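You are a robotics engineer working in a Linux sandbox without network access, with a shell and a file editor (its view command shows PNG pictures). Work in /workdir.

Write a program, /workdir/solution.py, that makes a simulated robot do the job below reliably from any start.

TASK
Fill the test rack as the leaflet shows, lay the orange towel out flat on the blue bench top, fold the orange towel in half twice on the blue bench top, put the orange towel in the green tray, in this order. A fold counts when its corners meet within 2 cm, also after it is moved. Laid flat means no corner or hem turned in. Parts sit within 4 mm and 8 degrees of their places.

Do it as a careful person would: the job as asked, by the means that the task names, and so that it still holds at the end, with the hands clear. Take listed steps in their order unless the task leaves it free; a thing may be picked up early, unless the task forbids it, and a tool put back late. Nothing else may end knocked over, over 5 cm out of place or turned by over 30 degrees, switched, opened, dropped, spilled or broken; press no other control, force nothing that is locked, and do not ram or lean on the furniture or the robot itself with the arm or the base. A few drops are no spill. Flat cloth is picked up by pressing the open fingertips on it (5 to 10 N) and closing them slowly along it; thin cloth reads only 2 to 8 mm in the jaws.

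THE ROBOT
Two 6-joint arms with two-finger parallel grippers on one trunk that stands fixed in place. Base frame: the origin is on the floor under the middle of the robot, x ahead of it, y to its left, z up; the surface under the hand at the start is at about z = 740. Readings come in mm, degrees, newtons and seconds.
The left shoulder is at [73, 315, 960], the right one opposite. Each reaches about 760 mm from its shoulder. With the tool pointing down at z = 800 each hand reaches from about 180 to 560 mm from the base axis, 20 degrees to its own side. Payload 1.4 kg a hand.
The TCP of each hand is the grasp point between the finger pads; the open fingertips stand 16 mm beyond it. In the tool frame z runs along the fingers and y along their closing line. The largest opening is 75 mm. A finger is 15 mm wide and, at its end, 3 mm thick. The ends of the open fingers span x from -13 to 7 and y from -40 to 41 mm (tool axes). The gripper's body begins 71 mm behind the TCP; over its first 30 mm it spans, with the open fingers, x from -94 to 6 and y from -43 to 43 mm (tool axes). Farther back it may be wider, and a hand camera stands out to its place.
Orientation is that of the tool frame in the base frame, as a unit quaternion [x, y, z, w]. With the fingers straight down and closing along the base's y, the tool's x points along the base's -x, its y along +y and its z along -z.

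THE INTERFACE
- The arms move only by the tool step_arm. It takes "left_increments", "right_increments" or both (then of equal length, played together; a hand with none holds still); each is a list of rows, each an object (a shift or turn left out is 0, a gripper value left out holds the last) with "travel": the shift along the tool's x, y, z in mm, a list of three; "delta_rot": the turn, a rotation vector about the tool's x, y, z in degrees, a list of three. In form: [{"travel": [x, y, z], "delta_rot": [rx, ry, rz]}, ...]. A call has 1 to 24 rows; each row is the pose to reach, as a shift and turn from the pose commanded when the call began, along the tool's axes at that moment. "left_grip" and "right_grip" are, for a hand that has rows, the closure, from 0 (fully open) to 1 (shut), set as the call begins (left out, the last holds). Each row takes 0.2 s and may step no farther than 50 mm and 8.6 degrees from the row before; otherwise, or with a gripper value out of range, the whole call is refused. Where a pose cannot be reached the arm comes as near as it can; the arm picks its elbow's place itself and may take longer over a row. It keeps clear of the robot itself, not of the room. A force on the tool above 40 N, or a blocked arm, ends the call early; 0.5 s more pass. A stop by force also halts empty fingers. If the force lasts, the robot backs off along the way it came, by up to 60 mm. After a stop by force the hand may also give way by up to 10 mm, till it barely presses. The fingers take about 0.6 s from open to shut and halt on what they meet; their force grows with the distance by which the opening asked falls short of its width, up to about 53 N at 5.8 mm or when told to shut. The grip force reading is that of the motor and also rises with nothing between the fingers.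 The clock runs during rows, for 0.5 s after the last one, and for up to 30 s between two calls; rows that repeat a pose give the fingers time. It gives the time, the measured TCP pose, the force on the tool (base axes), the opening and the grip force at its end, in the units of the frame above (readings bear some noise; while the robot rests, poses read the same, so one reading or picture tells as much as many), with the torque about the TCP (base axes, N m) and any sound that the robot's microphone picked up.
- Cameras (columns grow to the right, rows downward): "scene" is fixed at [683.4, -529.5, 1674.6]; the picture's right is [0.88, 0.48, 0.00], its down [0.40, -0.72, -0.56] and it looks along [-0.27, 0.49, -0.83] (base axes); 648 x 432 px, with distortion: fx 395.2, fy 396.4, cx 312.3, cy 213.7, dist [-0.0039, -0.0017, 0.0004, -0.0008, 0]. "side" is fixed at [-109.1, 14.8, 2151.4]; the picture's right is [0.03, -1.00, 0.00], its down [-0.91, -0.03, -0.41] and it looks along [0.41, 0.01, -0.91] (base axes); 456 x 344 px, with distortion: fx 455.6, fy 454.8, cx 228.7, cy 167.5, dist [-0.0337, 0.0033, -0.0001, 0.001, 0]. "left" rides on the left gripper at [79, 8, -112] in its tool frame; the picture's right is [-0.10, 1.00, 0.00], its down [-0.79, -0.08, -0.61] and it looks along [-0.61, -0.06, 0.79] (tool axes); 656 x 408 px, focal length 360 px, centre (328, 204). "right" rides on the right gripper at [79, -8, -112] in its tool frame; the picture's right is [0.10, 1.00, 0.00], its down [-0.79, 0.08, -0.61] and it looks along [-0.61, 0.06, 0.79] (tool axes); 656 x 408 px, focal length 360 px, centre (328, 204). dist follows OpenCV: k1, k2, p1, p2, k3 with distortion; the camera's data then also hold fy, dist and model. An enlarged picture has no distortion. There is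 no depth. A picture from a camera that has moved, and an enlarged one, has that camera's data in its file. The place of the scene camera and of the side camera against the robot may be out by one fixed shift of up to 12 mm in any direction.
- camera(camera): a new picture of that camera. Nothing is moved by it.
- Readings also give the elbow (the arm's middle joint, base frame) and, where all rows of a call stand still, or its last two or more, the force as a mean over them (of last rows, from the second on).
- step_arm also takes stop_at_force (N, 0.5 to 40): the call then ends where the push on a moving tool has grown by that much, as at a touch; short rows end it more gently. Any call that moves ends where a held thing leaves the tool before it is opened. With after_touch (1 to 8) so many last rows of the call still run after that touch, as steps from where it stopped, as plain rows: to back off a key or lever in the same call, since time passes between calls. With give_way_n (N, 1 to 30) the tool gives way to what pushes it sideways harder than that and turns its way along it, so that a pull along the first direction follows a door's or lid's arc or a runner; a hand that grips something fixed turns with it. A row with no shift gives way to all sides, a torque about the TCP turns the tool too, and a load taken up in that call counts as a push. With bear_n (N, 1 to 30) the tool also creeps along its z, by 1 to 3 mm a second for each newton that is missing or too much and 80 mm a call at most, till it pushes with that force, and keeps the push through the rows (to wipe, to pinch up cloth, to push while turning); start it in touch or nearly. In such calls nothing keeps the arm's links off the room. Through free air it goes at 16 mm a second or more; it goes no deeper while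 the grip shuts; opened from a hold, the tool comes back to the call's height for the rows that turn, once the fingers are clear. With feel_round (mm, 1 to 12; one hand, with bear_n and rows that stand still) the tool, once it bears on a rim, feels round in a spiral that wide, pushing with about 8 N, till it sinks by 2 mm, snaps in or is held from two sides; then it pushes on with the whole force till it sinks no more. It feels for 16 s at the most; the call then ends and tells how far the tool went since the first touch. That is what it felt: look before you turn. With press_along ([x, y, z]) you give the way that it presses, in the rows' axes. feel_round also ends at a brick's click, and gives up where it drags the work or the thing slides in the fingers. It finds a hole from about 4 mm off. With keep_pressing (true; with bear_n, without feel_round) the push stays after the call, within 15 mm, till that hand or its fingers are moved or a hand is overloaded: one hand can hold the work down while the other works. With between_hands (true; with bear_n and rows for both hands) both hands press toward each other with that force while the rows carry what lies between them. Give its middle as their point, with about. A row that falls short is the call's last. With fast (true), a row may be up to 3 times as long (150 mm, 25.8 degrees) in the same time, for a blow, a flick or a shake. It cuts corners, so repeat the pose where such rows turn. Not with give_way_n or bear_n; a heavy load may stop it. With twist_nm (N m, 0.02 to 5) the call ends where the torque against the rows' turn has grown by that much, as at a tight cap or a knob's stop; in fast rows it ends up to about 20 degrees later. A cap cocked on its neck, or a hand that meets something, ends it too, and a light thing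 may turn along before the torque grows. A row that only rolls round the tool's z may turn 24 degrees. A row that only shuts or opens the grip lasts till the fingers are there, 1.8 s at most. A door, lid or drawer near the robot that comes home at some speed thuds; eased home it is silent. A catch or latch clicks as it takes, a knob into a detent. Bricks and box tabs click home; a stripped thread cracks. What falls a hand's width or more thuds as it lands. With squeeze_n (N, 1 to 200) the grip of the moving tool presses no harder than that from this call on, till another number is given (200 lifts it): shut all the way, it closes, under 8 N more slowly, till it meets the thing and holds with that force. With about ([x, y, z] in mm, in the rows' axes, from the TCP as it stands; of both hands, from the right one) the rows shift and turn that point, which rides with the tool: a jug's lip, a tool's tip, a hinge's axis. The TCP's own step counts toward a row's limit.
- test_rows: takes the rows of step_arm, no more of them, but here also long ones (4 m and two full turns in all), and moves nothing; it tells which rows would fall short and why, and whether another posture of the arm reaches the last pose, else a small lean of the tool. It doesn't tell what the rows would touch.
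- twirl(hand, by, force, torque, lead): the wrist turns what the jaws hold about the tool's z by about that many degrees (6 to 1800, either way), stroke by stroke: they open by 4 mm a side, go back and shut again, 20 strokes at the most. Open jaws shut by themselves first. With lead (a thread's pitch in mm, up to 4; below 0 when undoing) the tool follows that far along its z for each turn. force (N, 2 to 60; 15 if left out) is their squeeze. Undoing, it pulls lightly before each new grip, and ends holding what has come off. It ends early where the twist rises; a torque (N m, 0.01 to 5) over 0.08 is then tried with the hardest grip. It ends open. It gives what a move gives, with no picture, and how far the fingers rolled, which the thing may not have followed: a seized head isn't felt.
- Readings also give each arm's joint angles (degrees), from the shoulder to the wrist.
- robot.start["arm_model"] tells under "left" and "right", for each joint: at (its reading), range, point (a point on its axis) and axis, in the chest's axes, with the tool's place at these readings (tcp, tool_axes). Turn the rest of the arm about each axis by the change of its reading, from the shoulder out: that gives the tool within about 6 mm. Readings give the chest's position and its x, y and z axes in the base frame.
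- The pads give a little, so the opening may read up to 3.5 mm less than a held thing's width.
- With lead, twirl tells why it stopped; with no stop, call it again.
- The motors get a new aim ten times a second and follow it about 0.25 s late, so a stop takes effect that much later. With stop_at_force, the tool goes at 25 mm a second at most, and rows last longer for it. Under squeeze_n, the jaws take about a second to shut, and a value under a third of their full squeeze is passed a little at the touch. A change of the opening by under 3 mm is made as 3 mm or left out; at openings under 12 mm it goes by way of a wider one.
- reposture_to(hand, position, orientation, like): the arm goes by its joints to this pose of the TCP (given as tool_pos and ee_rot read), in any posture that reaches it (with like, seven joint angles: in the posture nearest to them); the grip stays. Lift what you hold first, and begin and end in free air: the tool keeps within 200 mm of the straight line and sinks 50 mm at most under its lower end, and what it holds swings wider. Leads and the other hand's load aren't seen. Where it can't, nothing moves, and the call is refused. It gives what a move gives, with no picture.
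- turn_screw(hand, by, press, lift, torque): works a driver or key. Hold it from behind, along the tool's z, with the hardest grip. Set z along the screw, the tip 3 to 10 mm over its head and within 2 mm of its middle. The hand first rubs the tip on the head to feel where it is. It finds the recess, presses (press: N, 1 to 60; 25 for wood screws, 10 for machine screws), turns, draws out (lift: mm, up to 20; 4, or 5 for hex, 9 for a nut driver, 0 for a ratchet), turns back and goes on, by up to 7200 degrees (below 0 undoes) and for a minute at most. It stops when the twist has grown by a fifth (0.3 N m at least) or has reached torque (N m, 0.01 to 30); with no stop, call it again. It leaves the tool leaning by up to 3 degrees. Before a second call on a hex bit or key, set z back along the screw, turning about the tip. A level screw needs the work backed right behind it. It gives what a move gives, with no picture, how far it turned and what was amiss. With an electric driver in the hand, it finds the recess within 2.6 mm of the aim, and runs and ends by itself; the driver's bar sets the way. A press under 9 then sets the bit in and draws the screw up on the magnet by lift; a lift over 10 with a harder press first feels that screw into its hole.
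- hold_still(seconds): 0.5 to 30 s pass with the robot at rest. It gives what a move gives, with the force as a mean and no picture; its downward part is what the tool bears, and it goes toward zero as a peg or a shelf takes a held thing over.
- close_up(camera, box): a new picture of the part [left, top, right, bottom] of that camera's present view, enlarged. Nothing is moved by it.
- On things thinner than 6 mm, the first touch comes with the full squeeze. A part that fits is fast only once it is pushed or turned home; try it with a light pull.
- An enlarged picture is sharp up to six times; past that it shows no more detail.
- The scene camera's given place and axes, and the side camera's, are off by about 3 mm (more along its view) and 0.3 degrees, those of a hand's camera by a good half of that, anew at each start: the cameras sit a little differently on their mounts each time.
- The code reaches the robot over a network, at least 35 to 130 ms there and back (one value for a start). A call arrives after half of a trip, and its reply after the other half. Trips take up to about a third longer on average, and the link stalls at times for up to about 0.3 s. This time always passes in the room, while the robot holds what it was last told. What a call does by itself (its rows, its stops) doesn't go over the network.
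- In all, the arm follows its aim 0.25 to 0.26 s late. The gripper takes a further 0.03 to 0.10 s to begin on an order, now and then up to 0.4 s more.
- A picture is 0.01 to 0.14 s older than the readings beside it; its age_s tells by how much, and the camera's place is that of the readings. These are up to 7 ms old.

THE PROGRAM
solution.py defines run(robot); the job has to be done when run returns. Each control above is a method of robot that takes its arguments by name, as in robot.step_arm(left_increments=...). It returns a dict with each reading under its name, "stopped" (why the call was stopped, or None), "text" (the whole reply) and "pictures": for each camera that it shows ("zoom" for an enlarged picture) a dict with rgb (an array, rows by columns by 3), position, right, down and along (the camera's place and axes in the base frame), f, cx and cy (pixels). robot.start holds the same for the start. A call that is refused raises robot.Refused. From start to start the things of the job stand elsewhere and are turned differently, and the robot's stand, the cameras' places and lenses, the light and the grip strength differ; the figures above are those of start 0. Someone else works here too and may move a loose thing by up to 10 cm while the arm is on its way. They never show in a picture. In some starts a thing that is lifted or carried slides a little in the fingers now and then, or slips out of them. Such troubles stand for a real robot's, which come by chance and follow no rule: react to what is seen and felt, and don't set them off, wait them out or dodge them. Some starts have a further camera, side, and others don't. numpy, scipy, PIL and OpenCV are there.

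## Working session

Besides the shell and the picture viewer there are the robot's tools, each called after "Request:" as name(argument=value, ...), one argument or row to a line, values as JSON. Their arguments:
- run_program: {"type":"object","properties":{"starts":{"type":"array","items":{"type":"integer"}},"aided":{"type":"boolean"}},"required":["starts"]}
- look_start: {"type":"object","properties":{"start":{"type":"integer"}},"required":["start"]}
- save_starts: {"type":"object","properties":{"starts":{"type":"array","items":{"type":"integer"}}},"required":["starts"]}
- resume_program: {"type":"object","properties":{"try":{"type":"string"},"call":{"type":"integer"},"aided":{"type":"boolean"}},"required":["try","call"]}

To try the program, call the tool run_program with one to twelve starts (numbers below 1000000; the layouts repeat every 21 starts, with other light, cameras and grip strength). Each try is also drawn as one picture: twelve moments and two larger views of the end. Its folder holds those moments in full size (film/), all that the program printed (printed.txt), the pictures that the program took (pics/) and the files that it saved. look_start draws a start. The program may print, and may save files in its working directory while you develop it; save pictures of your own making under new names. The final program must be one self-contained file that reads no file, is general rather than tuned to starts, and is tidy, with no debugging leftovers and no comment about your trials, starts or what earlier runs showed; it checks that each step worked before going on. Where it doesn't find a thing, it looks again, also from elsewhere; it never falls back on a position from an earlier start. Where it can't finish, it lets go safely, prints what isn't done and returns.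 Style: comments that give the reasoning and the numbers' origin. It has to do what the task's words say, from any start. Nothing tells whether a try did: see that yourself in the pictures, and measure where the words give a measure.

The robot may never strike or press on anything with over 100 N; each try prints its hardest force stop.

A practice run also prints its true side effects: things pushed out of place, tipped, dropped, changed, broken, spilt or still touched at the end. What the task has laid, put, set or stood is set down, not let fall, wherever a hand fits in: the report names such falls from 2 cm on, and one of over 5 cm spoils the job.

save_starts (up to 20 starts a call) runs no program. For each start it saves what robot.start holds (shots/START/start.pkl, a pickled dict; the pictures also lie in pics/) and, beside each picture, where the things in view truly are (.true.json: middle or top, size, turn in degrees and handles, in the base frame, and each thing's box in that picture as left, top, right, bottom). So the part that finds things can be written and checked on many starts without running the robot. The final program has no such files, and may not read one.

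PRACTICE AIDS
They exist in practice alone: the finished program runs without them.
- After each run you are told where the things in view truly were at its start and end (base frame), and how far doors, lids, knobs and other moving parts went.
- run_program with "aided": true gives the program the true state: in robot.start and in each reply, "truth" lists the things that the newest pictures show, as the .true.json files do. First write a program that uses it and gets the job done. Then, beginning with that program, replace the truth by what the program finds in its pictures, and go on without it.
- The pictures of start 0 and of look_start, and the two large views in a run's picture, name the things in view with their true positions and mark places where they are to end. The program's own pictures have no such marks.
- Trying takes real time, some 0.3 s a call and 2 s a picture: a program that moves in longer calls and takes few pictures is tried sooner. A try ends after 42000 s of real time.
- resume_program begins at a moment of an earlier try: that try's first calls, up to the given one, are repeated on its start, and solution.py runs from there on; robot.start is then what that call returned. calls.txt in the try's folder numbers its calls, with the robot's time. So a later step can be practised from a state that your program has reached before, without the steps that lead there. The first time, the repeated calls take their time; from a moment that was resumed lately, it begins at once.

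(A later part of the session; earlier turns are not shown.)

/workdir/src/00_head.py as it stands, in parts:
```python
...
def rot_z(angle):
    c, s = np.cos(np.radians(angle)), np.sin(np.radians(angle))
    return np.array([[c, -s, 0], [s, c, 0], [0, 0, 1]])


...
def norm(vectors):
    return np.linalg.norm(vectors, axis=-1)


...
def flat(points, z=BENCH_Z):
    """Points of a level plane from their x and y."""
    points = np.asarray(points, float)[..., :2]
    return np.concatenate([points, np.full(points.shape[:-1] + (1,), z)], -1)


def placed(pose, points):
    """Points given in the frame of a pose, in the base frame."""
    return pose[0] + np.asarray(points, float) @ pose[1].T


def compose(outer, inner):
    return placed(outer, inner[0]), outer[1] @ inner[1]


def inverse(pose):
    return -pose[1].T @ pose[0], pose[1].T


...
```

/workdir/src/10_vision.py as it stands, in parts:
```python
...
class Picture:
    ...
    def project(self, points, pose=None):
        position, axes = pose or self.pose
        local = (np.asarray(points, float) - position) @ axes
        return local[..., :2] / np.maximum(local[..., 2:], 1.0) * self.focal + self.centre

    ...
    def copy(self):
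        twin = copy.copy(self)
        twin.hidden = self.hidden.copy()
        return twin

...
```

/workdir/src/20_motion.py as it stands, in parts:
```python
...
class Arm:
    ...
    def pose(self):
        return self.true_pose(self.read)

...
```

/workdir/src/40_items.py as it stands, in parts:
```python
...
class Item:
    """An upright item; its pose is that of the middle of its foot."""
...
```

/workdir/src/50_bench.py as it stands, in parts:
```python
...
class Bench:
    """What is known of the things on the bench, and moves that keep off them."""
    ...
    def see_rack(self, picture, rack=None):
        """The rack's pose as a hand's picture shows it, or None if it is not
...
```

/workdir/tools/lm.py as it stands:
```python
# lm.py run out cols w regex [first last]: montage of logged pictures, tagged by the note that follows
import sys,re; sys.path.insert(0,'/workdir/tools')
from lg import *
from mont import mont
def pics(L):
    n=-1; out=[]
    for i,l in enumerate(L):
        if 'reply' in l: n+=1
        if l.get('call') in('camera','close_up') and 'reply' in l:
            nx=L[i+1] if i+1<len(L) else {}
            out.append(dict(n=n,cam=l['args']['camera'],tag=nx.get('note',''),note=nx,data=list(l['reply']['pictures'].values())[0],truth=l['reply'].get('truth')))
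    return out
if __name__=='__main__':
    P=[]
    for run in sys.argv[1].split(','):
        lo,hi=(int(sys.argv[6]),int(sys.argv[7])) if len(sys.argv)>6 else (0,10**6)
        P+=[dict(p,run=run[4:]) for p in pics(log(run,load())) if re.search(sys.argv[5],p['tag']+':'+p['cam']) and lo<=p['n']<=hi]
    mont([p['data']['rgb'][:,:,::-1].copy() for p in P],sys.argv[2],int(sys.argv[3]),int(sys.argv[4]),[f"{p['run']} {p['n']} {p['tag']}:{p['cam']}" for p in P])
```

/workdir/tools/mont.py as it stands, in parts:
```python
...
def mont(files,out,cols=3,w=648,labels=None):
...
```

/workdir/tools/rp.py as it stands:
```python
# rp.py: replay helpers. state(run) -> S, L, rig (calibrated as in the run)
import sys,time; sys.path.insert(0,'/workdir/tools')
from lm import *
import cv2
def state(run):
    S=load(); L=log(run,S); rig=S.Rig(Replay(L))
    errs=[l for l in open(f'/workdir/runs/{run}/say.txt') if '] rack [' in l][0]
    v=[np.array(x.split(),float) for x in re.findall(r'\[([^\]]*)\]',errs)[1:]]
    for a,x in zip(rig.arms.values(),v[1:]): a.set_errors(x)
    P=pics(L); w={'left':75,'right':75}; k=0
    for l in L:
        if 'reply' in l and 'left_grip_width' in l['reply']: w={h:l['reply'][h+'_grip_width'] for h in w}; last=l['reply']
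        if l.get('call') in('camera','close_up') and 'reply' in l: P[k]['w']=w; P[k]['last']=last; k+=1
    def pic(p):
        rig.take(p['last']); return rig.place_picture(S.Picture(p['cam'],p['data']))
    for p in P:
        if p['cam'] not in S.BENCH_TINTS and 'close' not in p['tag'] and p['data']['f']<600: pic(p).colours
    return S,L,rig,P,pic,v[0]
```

View /workdir/v/a.png

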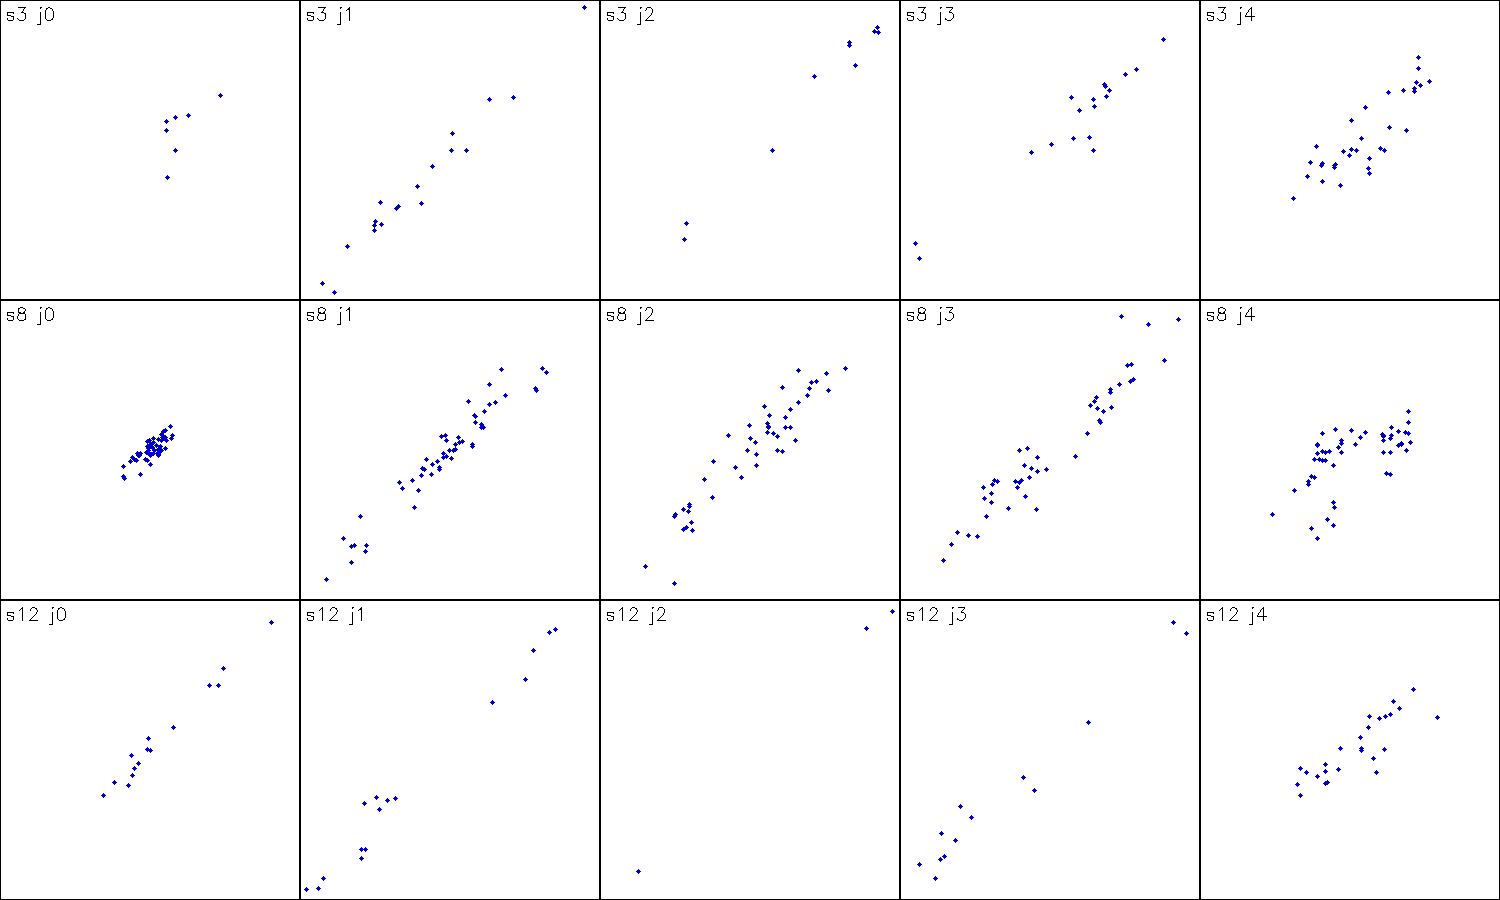

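```bash
cd /workdir && cat > tools/b9.py <<'E'
from rp import *
NAME={'blue bottle':'acidity','green bottle':'ammonia','red bottle':'nitrite','vial':'vial','cup':'cup'}
ims=[];lab=[]
for s in (3,12,7,11,1):
    S,L,rig,P,pic,r=state(f'009_start{s}'); b=S.Bench(rig); S.say=lambda *a:None; res={}
    for p in P:
        if p['tag']!='over': continue
        q=pic(p); k=[k for k in S.KINDS if k.name==p['note']['kind']][0]
        tr=[t for t in p['truth'] if t['name']=='test rack']
        if not tr: continue
        tr=tr[0]; rack=(np.array(tr['centre'])+[0,0,14.],S.rot_z(tr['yaw']+90))
        b.rack=rack; rig.arms['right'].held=S.Item(k,p['note']['after'])
        b.racked={h:S.Item(kk,(S.flat(h,-22),np.eye(3))) for kk,h in S.STEPS if any(S.norm(np.array(t['centre'][:2])-S.placed(rack,S.flat(h,0))[:2])<3 and t['centre'][2]<785 for t in p['truth'] if 'size' in t and 'centre' in t and 'rack' not in t['name'])}
        fr=S.fit_rack; got={}
        def spy(v,*a): got['v']=v; got['r']=fr(v,*a); return got['r']
        S.fit_rack=spy; b.see_rack(q); S.fit_rack=fr
        fit,good=got['r']; v=got['v']
        mid=S.placed(S.compose(S.inverse(fit),S.compose(rig.arms['right'].pose,p['note']['after'])),[0,0,k.height/2])
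        t=min([t for t in p['truth'] if NAME[k.name] in t['name']],key=lambda t:S.norm(np.array(t['centre'])-rig.arms['right'].pose[0]))
        res.setdefault(k.name,[]).append(mid-S.placed(S.inverse(rack),t['centre']))
        if k.name=='cup' and len(res['cup']) in (1,6,12):
            im=q.rgb[:,:,::-1].copy(); im[v.hidden>0]=im[v.hidden>0]*0.75
            for u,g in zip(q.project(S.placed(fit,S.RACK_POINTS)),good): cv2.circle(im,(int(u[0]),int(u[1])),1,(255,0,255) if g else (0,255,255),-1)
            ims.append(im[:280]); lab.append(f"{s} {p['n']}")
    print(s,{k:(np.mean(v,0).round(1).tolist(),len(v)) for k,v in res.items()})
mont(ims[:4],'v/a.png',2,900,lab)
E
python3 tools/b9.py
```

```text
3 {'blue bottle': ([2.8, 0.5, -3.5], 3), 'green bottle': ([1.6, -0.4, -1.8], 3), 'red bottle': ([1.2, -0.0, -0.8], 7), 'vial': ([1.5, 0.3, -1.1], 7), 'cup': ([3.8, -0.0, -1.7], 20)}
12 {'blue bottle': ([-0.4, -0.0, 0.2], 2), 'green bottle': ([0.7, 0.8, -0.2], 4), 'red bottle': ([0.4, 1.3, 0.3], 2), 'vial': ([1.0, 0.3, -0.2], 16), 'cup': ([2.0, 0.7, -0.4], 3)}
7 {'blue bottle': ([1.1, 0.2, -1.3], 4), 'green bottle': ([0.3, 0.4, -1.6], 3), 'red bottle': ([-0.1, 0.1, -0.9], 2), 'vial': ([1.0, 0.5, -1.1], 10)}
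11 {'blue bottle': ([0.9, -0.0, -1.0], 2), 'green bottle': ([0.6, -0.9, -0.2], 3), 'red bottle': ([0.7, -0.9, -0.5], 3), 'vial': ([1.7, -0.0, -1.1], 9)}
1 {'blue bottle': ([0.2, -0.1, 0.8], 2), 'green bottle': ([0.9, 0.0, 0.5], 3), 'red bottle': ([1.5, -0.0, -0.2], 5)}
```

View /workdir/v/a.png

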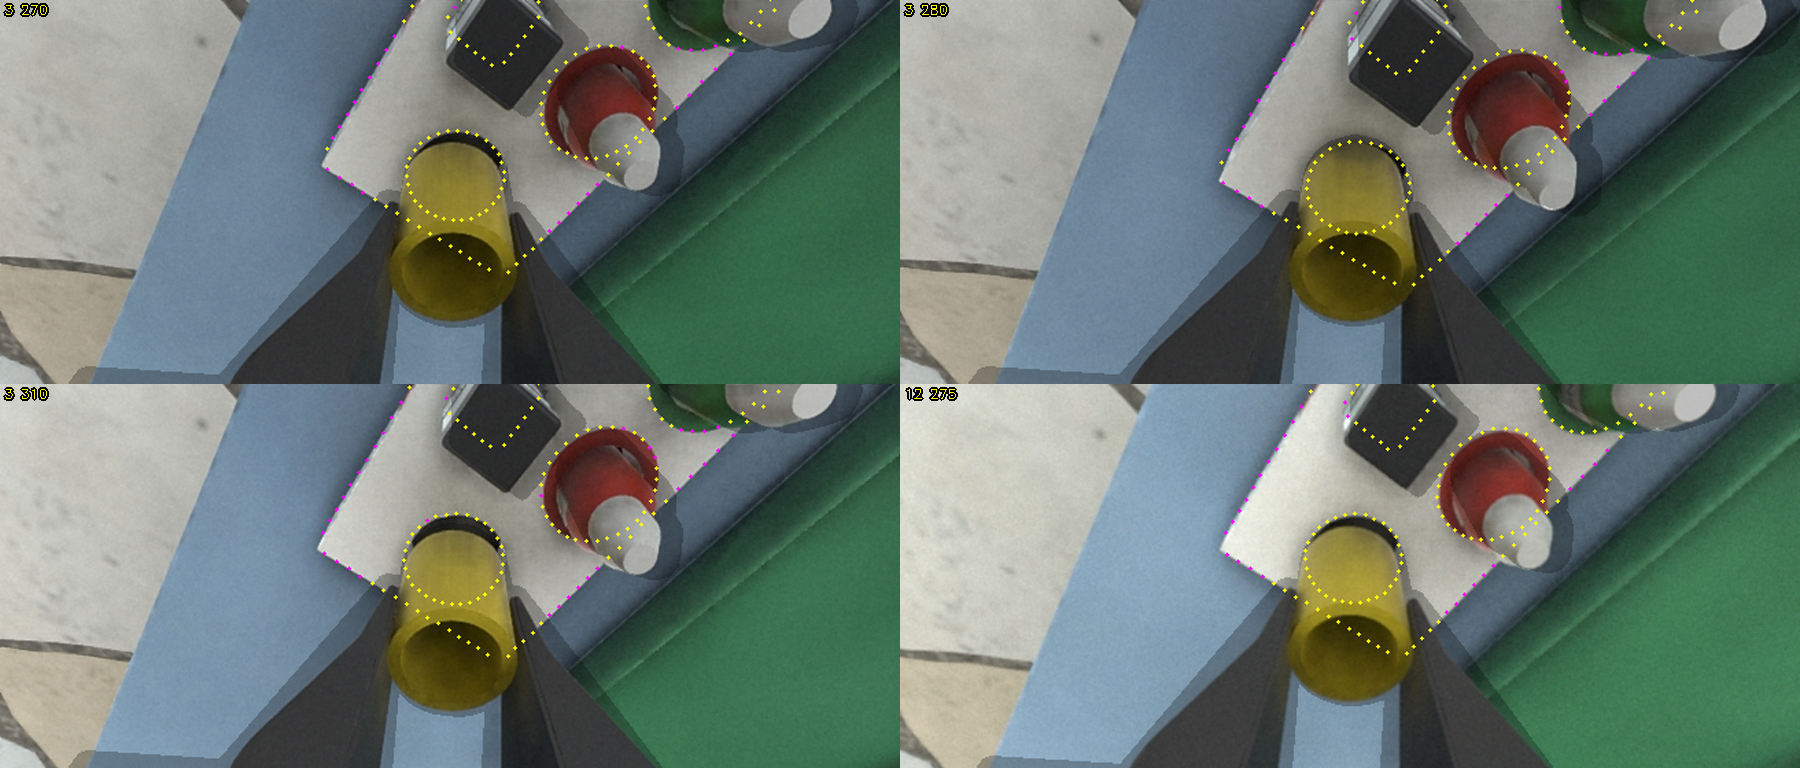

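```bash
cd /workdir && ls && cat build.sh && wc -l src/*.py
```

```text
__pycache__
build.sh
exp
pics
runs
shots
solution.py
src
start0
tools
v
#!/bin/bash
# build.sh [exp files...] : dev build; build.sh final : final program
cd /workdir
if [ "$1" = final ]; then cat src/*.py | grep -v '# DEV$' > solution.py
else (cat src/*.py | sed 's/^def run(robot)/def main(robot)/'; cat exp/dev.py "$@") > solution.py; fi
python3 -m py_compile solution.py && wc -l solution.py
  168 src/00_head.py
  256 src/10_vision.py
  263 src/20_motion.py
   66 src/30_calibrate.py
  139 src/40_items.py
  318 src/50_bench.py
  268 src/60_rack.py
    6 src/90_run.py
 1484 total
```

```bash
cd /workdir && cat src/00_head.py src/10_vision.py
```

```text
"""Fill the test rack, spread the towel, fold it twice and put it in the tray.

Lengths are in mm, angles in degrees, forces in N.  A pose is (position,
rotation matrix) in the base frame.
"""
import copy
import functools
import itertools

import cv2
import numpy as np
from scipy import ndimage
from scipy.optimize import least_squares
from scipy.spatial.transform import Rotation

BENCH_Z = 740.0                     # height of the bench top, from the brief
SIDE = {"left": 1, "right": -1}
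OTHER = {"left": "right", "right": "left"}
UP = np.array([0.0, 0.0, 1.0])
DOWN = np.diag([-1.0, 1.0, -1.0])   # fingers down, camera on the robot's side


class Trouble(Exception):
    """A step did not work; the text says what was seen or felt."""


# ---------------------------------------------------------------- geometry

def rot_x(angle):
    c, s = np.cos(np.radians(angle)), np.sin(np.radians(angle))
    return np.array([[1, 0, 0], [0, c, -s], [0, s, c]])


def rot_y(angle):
    c, s = np.cos(np.radians(angle)), np.sin(np.radians(angle))
    return np.array([[c, 0, s], [0, 1, 0], [-s, 0, c]])


def rot_z(angle):
    c, s = np.cos(np.radians(angle)), np.sin(np.radians(angle))
    return np.array([[c, -s, 0], [s, c, 0], [0, 0, 1]])


def turn(vector):
    """The matrix of a rotation vector."""
    return cv2.Rodrigues(np.radians(np.asarray(vector, float)))[0]


def turn_of(matrix):
    """The rotation vector of a matrix."""
    return Rotation.from_matrix(matrix).as_rotvec(degrees=True)


def norm(vectors):
    return np.linalg.norm(vectors, axis=-1)


def unit(vectors):
    vectors = np.asarray(vectors, float)
    return vectors / np.maximum(norm(vectors), 1e-9)[..., None]


def heading(vector):
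    return np.degrees(np.arctan2(vector[1], vector[0]))


def wrap(angle, period=360.0):
    return (angle + period / 2) % period - period / 2


def at_height(point, z):
    return np.array([point[0], point[1], z], float)


def flat(points, z=BENCH_Z):
    """Points of a level plane from their x and y."""
    points = np.asarray(points, float)[..., :2]
    return np.concatenate([points, np.full(points.shape[:-1] + (1,), z)], -1)


def placed(pose, points):
    """Points given in the frame of a pose, in the base frame."""
    return pose[0] + np.asarray(points, float) @ pose[1].T


def compose(outer, inner):
    return placed(outer, inner[0]), outer[1] @ inner[1]


def inverse(pose):
    return -pose[1].T @ pose[0], pose[1].T


def nudged(pose, change):
    """A pose shifted by change[:3] and turned about its origin by change[3:]."""
    return pose[0] + change[:3], turn(change[3:]) @ pose[1]


def shifted(pose, shift):
    return pose[0] + shift, pose[1]


def blend(first, second, part):
    return (first[0] + part * (second[0] - first[0]),
            turn(part * turn_of(second[1] @ first[1].T)) @ first[1])


def tool_axes(yaw, lean=0.0):
    """Tool axes with a level closing line; the camera looks towards `yaw`,
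    and the fingers lean that way by `lean`."""
    return rot_z(yaw) @ rot_y(-lean) @ DOWN


# -------------------------------------------------------------- kinematics
# Link lengths and joint ranges are those of robot.start["arm_model"].  The six
# angles are counted alike for both arms: swing, shoulder, elbow, wrist pitch,
# wrist side tilt, roll.

UPPER_ARM = 264.0
FOREARM = np.array([245.0, 0.0, 60.0])
WRIST = 74.0
HAND = np.array([44.0, 0.0, 166.3])     # wrist centre to TCP, tool axes
# The ranges, less a margin for the joints' offsets and lag; the elbow also
# keeps off its stretched position at 14 degrees, where it is hard to control.
JOINT_LOW = np.array([-130, -70, 34, -83, -75, -112.0])
JOINT_HIGH = np.array([130, 112, 168, 83, 75, 112.0])


def shoulder(hand):
    return np.array([60.0, 300.0 * SIDE[hand], 960.0])


def forward(hand, q):
    axes = rot_z(q[0])
    point = shoulder(hand) + 20 * axes[:, 0]
    axes = axes @ rot_y(q[1])
    point = point + UPPER_ARM * axes[:, 2]
    axes = axes @ rot_y(q[2] - 90)
    point = point + axes @ FOREARM
    axes = axes @ rot_y(q[3] - 90)
    point = point - WRIST * axes[:, 2]
    axes = axes @ rot_x(q[4]) @ rot_z(q[5]) @ DOWN
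    return point + axes @ HAND, axes


def joints_for(hand, pose):
    """Joint angles for a pose, elbow up; a pose too far away gives a
    stretched elbow, which within_range refuses."""
    wrist = pose[0] - pose[1] @ HAND - shoulder(hand)
    swing = heading(wrist)
    m = rot_z(-swing) @ pose[1] @ DOWN
    pitch = np.degrees(np.arctan2(m[0, 2], m[2, 2]))
    tilt = np.degrees(np.arcsin(np.clip(-m[1, 2], -1, 1)))
    roll = np.degrees(np.arctan2(m[1, 0], m[1, 1]))
    out, _, up = [norm(wrist[:2]) - 20, 0, wrist[2]] + WRIST * rot_y(pitch)[:, 2]
    fore = norm(FOREARM)
    cosine = (out ** 2 + up ** 2 - UPPER_ARM ** 2 - fore ** 2) / (2 * UPPER_ARM * fore)
    bend = np.arccos(np.clip(cosine, -1, 1))
    lift = np.degrees(np.arctan2(out, up)
                      - np.arctan2(fore * np.sin(bend), UPPER_ARM + fore * np.cos(bend)))
    elbow = np.degrees(bend + np.arctan2(FOREARM[2], FOREARM[0]))
    return np.array([swing, lift, elbow, pitch + 180 - lift - elbow, tilt, roll])


def within_range(q, margin=0.0):
    return bool(np.all(q > JOINT_LOW + margin) and np.all(q < JOINT_HIGH - margin))


# ---------------------------------------------------------------- pictures

BENCH_TINTS = {}    # the bench's colour in each camera, from its first picture


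class Picture:
    """A picture without distortion and the pose of its camera (axes: right,
    down, along)."""

    def __init__(self, camera, data):
        self.camera = camera
        self.focal = np.array([data["f"], data.get("fy", data["f"])], float)
        self.centre = np.array([data["cx"], data["cy"]], float)
        self.rgb = np.ascontiguousarray(data["rgb"], np.uint8)
        if np.any(data.get("dist", 0)):
            matrix = np.diag([*self.focal, 1.0])
            matrix[:2, 2] = self.centre
            self.rgb = cv2.undistort(self.rgb, matrix, np.asarray(data["dist"], float))
        self.size = np.array(self.rgb.shape[1::-1])
        axes = np.array([data["right"], data["down"], data["along"]], float).T
        self.read_pose = np.array(data["position"], float), turn(turn_of(axes))
        self.pose = self.read_pose
        self.hidden = np.zeros(self.rgb.shape[:2], np.uint8)    # by the hand's own parts

    def project(self, points, pose=None):
        position, axes = pose or self.pose
        local = (np.asarray(points, float) - position) @ axes
        return local[..., :2] / np.maximum(local[..., 2:], 1.0) * self.focal + self.centre

    def rays(self, pixels):
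        return flat((np.asarray(pixels, float) - self.centre) / self.focal, 1.0) @ self.pose[1].T

    def on_plane(self, pixels, z=BENCH_Z):
        """Where the pixels' rays meet a level plane (far off if they rise)."""
        rays = self.rays(pixels)
        return self.pose[0] + rays * (z - self.pose[0][2]) / np.minimum(rays[..., 2:], -0.02)

    def shows(self, pixels, margin=2):
        return np.all((pixels >= margin) & (pixels <= self.size - 1 - margin), axis=-1)

    def sees(self, points):
        """Which of a two-dimensional array of points are in plain view."""
        pixels = self.project(points)
        return self.shows(pixels) & (sample(self.hidden, pixels) == 0)

    def pixel_size(self, point):
        return norm(point - self.pose[0]) / self.focal[0]

    def copy(self):
        twin = copy.copy(self)
        twin.hidden = self.hidden.copy()
        return twin

    def hide(self, points, margin, pose=None):
        """Mark the view as blocked by a convex thing; the margin is in degrees."""
        hull = cv2.convexHull(np.int32(np.clip(self.project(points, pose), -9999, 9999)))
        cv2.fillConvexPoly(self.hidden, hull, 255)
        cv2.polylines(self.hidden, [hull], True, 255, int(2 * self.focal[0] * np.radians(margin)) + 1)

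    def smooth(self):
        return cv2.GaussianBlur(self.rgb.astype(np.float32), (0, 0), 0.8)

    def colours(self):
        """Masks of the colours in the scene.  They go by the logarithms of red
        and of blue over green, and of green itself, each against the bench's;
        that takes out the camera's cast and exposure.  The limits lie half way
        between the values measured on the things."""
        logs = np.log(self.smooth + 4)
        tints = np.dstack([logs[..., 0] - logs[..., 1], logs[..., 2] - logs[..., 1], logs[..., 1]])
        plain = tints[::3, ::3][self.hidden[::3, ::3] == 0]
        if self.camera not in BENCH_TINTS:
            within_reach = flat(grid((250, 650), (-500, 600), 10))
            seen = sample(tints, self.project(within_reach))[self.sees(within_reach)]
            blueness = seen[:, 1] - seen[:, 0]
            BENCH_TINTS[self.camera] = np.median(seen[blueness >= np.percentile(blueness, 60)], 0)
        alike = norm(plain[:, :2] - BENCH_TINTS[self.camera][:2]) < 0.07
        bench = np.median(plain[alike], 0) if alike.mean() > 0.05 else BENCH_TINTS[self.camera]
        red, blue, light = np.moveaxis(tints - bench, -1, 0)
        grey = np.hypot(red - 0.19, blue + 0.12) < 0.17
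        masks = {"bench": (np.hypot(red, blue) < 0.1) & (light > -0.6),
                 "blue": blue - red > 0.45,
                 "green": (red < -0.25) & (blue < -0.2),
                 "red": (red > 0.7) & (blue > -0.6),
                 "yellow": (blue < -0.7) & (red > 0) & (red < 0.39),
                 "orange": (blue < -0.6) & (red >= 0.39),
                 "dark": grey & (light < -0.5),
                 "white": grey & (red - blue > 0.2) & (light > -0.1)}
        return {name: (mask & (self.hidden == 0)).astype(np.float32) for name, mask in masks.items()}


def sample(image, pixels):
    """Values of an image at a two-dimensional array of pixels."""
    pixels = np.clip(pixels, -9, 9999).astype(np.float32)
    return cv2.remap(image, pixels[..., 0], pixels[..., 1], cv2.INTER_LINEAR,
                     borderMode=cv2.BORDER_REPLICATE)


def grid(x_range, y_range, step):
    """The x and y of a map's cells; rows go along x, columns along y."""
    return np.stack(np.meshgrid(np.arange(*x_range, step), np.arange(*y_range, step),
                                indexing="ij"), -1)


def peak_offsets(offsets, strength, score):
    """For each row the offset with the best score, refined by a parabola
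    through the strength there, and that strength."""
    rows, best = np.arange(len(score)), score[:, 1:-1].argmax(1) + 1
    before, here, after = (strength[rows, best + k] for k in (-1, 0, 1))
    part = np.clip(0.5 * (before - after) / np.minimum(before - 2 * here + after, -1e-3), -1, 1)
    return offsets[best] + part * (offsets[1] - offsets[0]), here


def robust_fit(errors, start, spread, noise):
    """Parameters that bring errors(parameters) to zero.  Errors far above the
    median lose their weight; `spread` says how far from zero each parameter is
    expected to lie, against errors of the size `noise`."""
    x = np.array(start, float)
    prior = np.diag((noise / np.asarray(spread, float)) ** 2)
    for _ in range(6):
        e = errors(x)
        slopes = np.stack([(errors(x + 0.01 * d) - e) / 0.01 for d in np.eye(len(x))], 1)
        weight = 1 / (1 + (e / max(3 * np.median(abs(e)), noise)) ** 2) ** 2
        x = x - np.linalg.solve(slopes.T @ (slopes * weight[:, None]) + prior,
                                slopes.T @ (weight * e) + prior @ x)
    return x


# -------------------------------------------------------------- the rack
# Measured in enlarged pictures.  The rack's frame lies in the middle of its
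# top; x points from the square holes to the rings, y towards the blue ring.

RACK_HALF = np.array([43.0, 93.0])
RACK_TOP = BENCH_Z + 28
HOLE_DEPTH = 22.0
RINGS = {"blue": (22, 69), "green": (22, 25), "red": (22, -19)}
SQUARES = [(-22, 69), (-22, 25), (-22, -19)]
CUP_HOLE = (0, -68)
RING_RADIUS, SQUARE_HALF, CUP_HOLE_RADIUS = 18.4, 10.85, 17.7


def rack_outline():
    """Points on the borders of the rack's white top, and the normals that
    lead off the white."""
    points, normals = [], []
    for centre, radius in [(c, RING_RADIUS) for c in RINGS.values()] + [(CUP_HOLE, CUP_HOLE_RADIUS)]:
        for angle in np.arange(0, 360, 11.25):
            out = rot_z(angle)[:2, 0]
            points.append(centre + radius * out)
            normals.append(-out)
    for angle in (0, 90, 180, 270):
        out, along = rot_z(angle)[:2, :2].T
        for centre in SQUARES:
            for u in np.linspace(-8, 8, 6):
                points.append(centre + SQUARE_HALF * out + u * along)
                normals.append(-out)
        half = abs(along) @ RACK_HALF
        for u in np.arange(4 - half, half - 3, 5):
            points.append(out * RACK_HALF + u * along)
            normals.append(out)
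    return flat(points, 0), flat(normals, 0)


RACK_POINTS, RACK_NORMALS = rack_outline()


def match_rack(picture, x_range, y_range, yaws, step):
    """Score and pose of the best match of the rack's white top within the
    ranges, with the picture laid onto the plane of that top."""
    size = 2 * int(105 / step) + 1
    reach = step * (size // 2)
    cells = grid((x_range[0] - reach, x_range[1] + reach + step),
                 (y_range[0] - reach, y_range[1] + reach + step), step)
    pixels = picture.project(flat(cells, RACK_TOP))
    white = picture.rgb.min(2).astype(np.float32)
    blur = 0.4 * step / picture.pixel_size(flat(cells.mean((0, 1)), RACK_TOP))
    plan = sample(cv2.GaussianBlur(white, (0, 0), max(blur, 0.3)), pixels)
    seen = picture.shows(pixels)
    plan[~seen] = np.median(white)
    plan += np.random.default_rng(0).normal(0, 4, plan.shape)   # blank areas must not match
    around = grid((-reach, reach + step / 2), (-reach, reach + step / 2), step)
    best = (-1, None)
    for yaw in yaws:
        local = around @ rot_z(yaw)[:2, :2]
        top = np.all(abs(local) < RACK_HALF, -1)
        for centre in [*RINGS.values(), CUP_HOLE]:
            top &= norm(local - centre) > RING_RADIUS
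        for centre in SQUARES:
            top &= abs(local - centre).max(-1) > SQUARE_HALF
        window = np.all(abs(local) < RACK_HALF + 10, -1)
        pattern = np.where(window, top - top[window].mean(), 0).astype(np.float32)
        window = window.astype(np.float32)
        total, squares, product = (cv2.matchTemplate(a, b, cv2.TM_CCORR) for a, b in (
            (plan, window), (plan * plan, window), (plan, pattern)))
        spread = np.sqrt(np.maximum(squares - total ** 2 / window.sum(), 1.0))
        _, score, _, (column, row) = cv2.minMaxLoc(product / spread / np.linalg.norm(pattern))
        if score > best[0]:
            best = score, (flat(cells[row, column] + reach, RACK_TOP), rot_z(yaw))
    return best


def fit_rack(picture, rack, reaches, spread=(30, 30, 30, 8, 8, 8)):
    """The rack's pose as this picture shows it, from a pose that is right to
    within reaches[0] mm, and which outline points agree with it."""
    scale = 1 / picture.pixel_size(rack[0])
    white = picture.smooth.min(2)
    for reach in reaches:
        reach = max(reach * scale, 2.5)
        pixels, along, out = (picture.project(placed(rack, RACK_POINTS + 0.5 * d))
                              for d in (0, np.cross(RACK_NORMALS, UP), RACK_NORMALS))
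        normals = unit((along - pixels)[:, ::-1] * [-1, 1])
        normals *= np.sign(((out - pixels) * normals).sum(1))[:, None]
        offsets = np.arange(-reach - 1, reach + 1.01, 0.5)
        profile = sample(white, pixels[:, None] + offsets[:, None] * normals[:, None])
        fall, offsets = profile[:, :-2] - profile[:, 2:], offsets[1:-1]
        found, strength = peak_offsets(offsets, fall, fall * np.exp(-0.35 * (offsets / reach) ** 2))
        edges = pixels + found[:, None] * normals
        inside = sample(white, (edges - 2.5 * normals)[None])[0]
        good = (strength > 3) & picture.shows(edges, 4) & picture.sees(placed(rack, [RACK_POINTS]))[0]
        if good.sum() < 30:
            return rack, np.zeros(len(good), bool)
        good &= inside > 0.75 * np.percentile(inside[good], 80)

        def errors(change, rack=rack, edges=edges, normals=normals):
            seen = picture.project(placed(nudged(rack, change), RACK_POINTS))
            return ((seen - edges) * normals).sum(1) / scale

        change = robust_fit(lambda x: errors(x)[good], np.zeros(6), spread, 0.25)
        good &= abs(errors(change)) < max(0.6, 0.8 / scale)
        rack = nudged(rack, change)
    return rack, good


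def find_fingertips(picture, expected):
    """Pixels of the two open fingertips near the expected ones, or None if the
    ground behind them is too dark.  They point up in the picture."""
    tips = []
    for column, row in np.int32(expected):
        patch = picture.rgb[row - 16:row + 24, column - 20:column + 20].max(2).astype(np.float32)
        patch = cv2.resize(cv2.GaussianBlur(patch, (0, 0), 0.7), None, fx=4, fy=4)
        finger, ground = np.percentile(patch[-40:], 15), np.percentile(patch[:32], 5)
        if ground < 1.6 * finger:
            return None
        labels, _ = ndimage.label(patch < 0.4 * np.median(patch[:32]) + 0.6 * finger)
        own = np.bincount(labels[-1], minlength=2)[1:].argmax() + 1
        rows, columns = np.nonzero(labels == own)
        if len(rows) < 500 or rows.min() < 16:
            return None
        end = rows < rows.min() + 14
        if np.ptp(columns[end]) > 48:
            return None
        tips.append([column - 20 + (columns[end].mean() - 1.5) / 4, row - 16 + (rows[end].mean() - 1.5) / 4])
    return np.array(tips)
```

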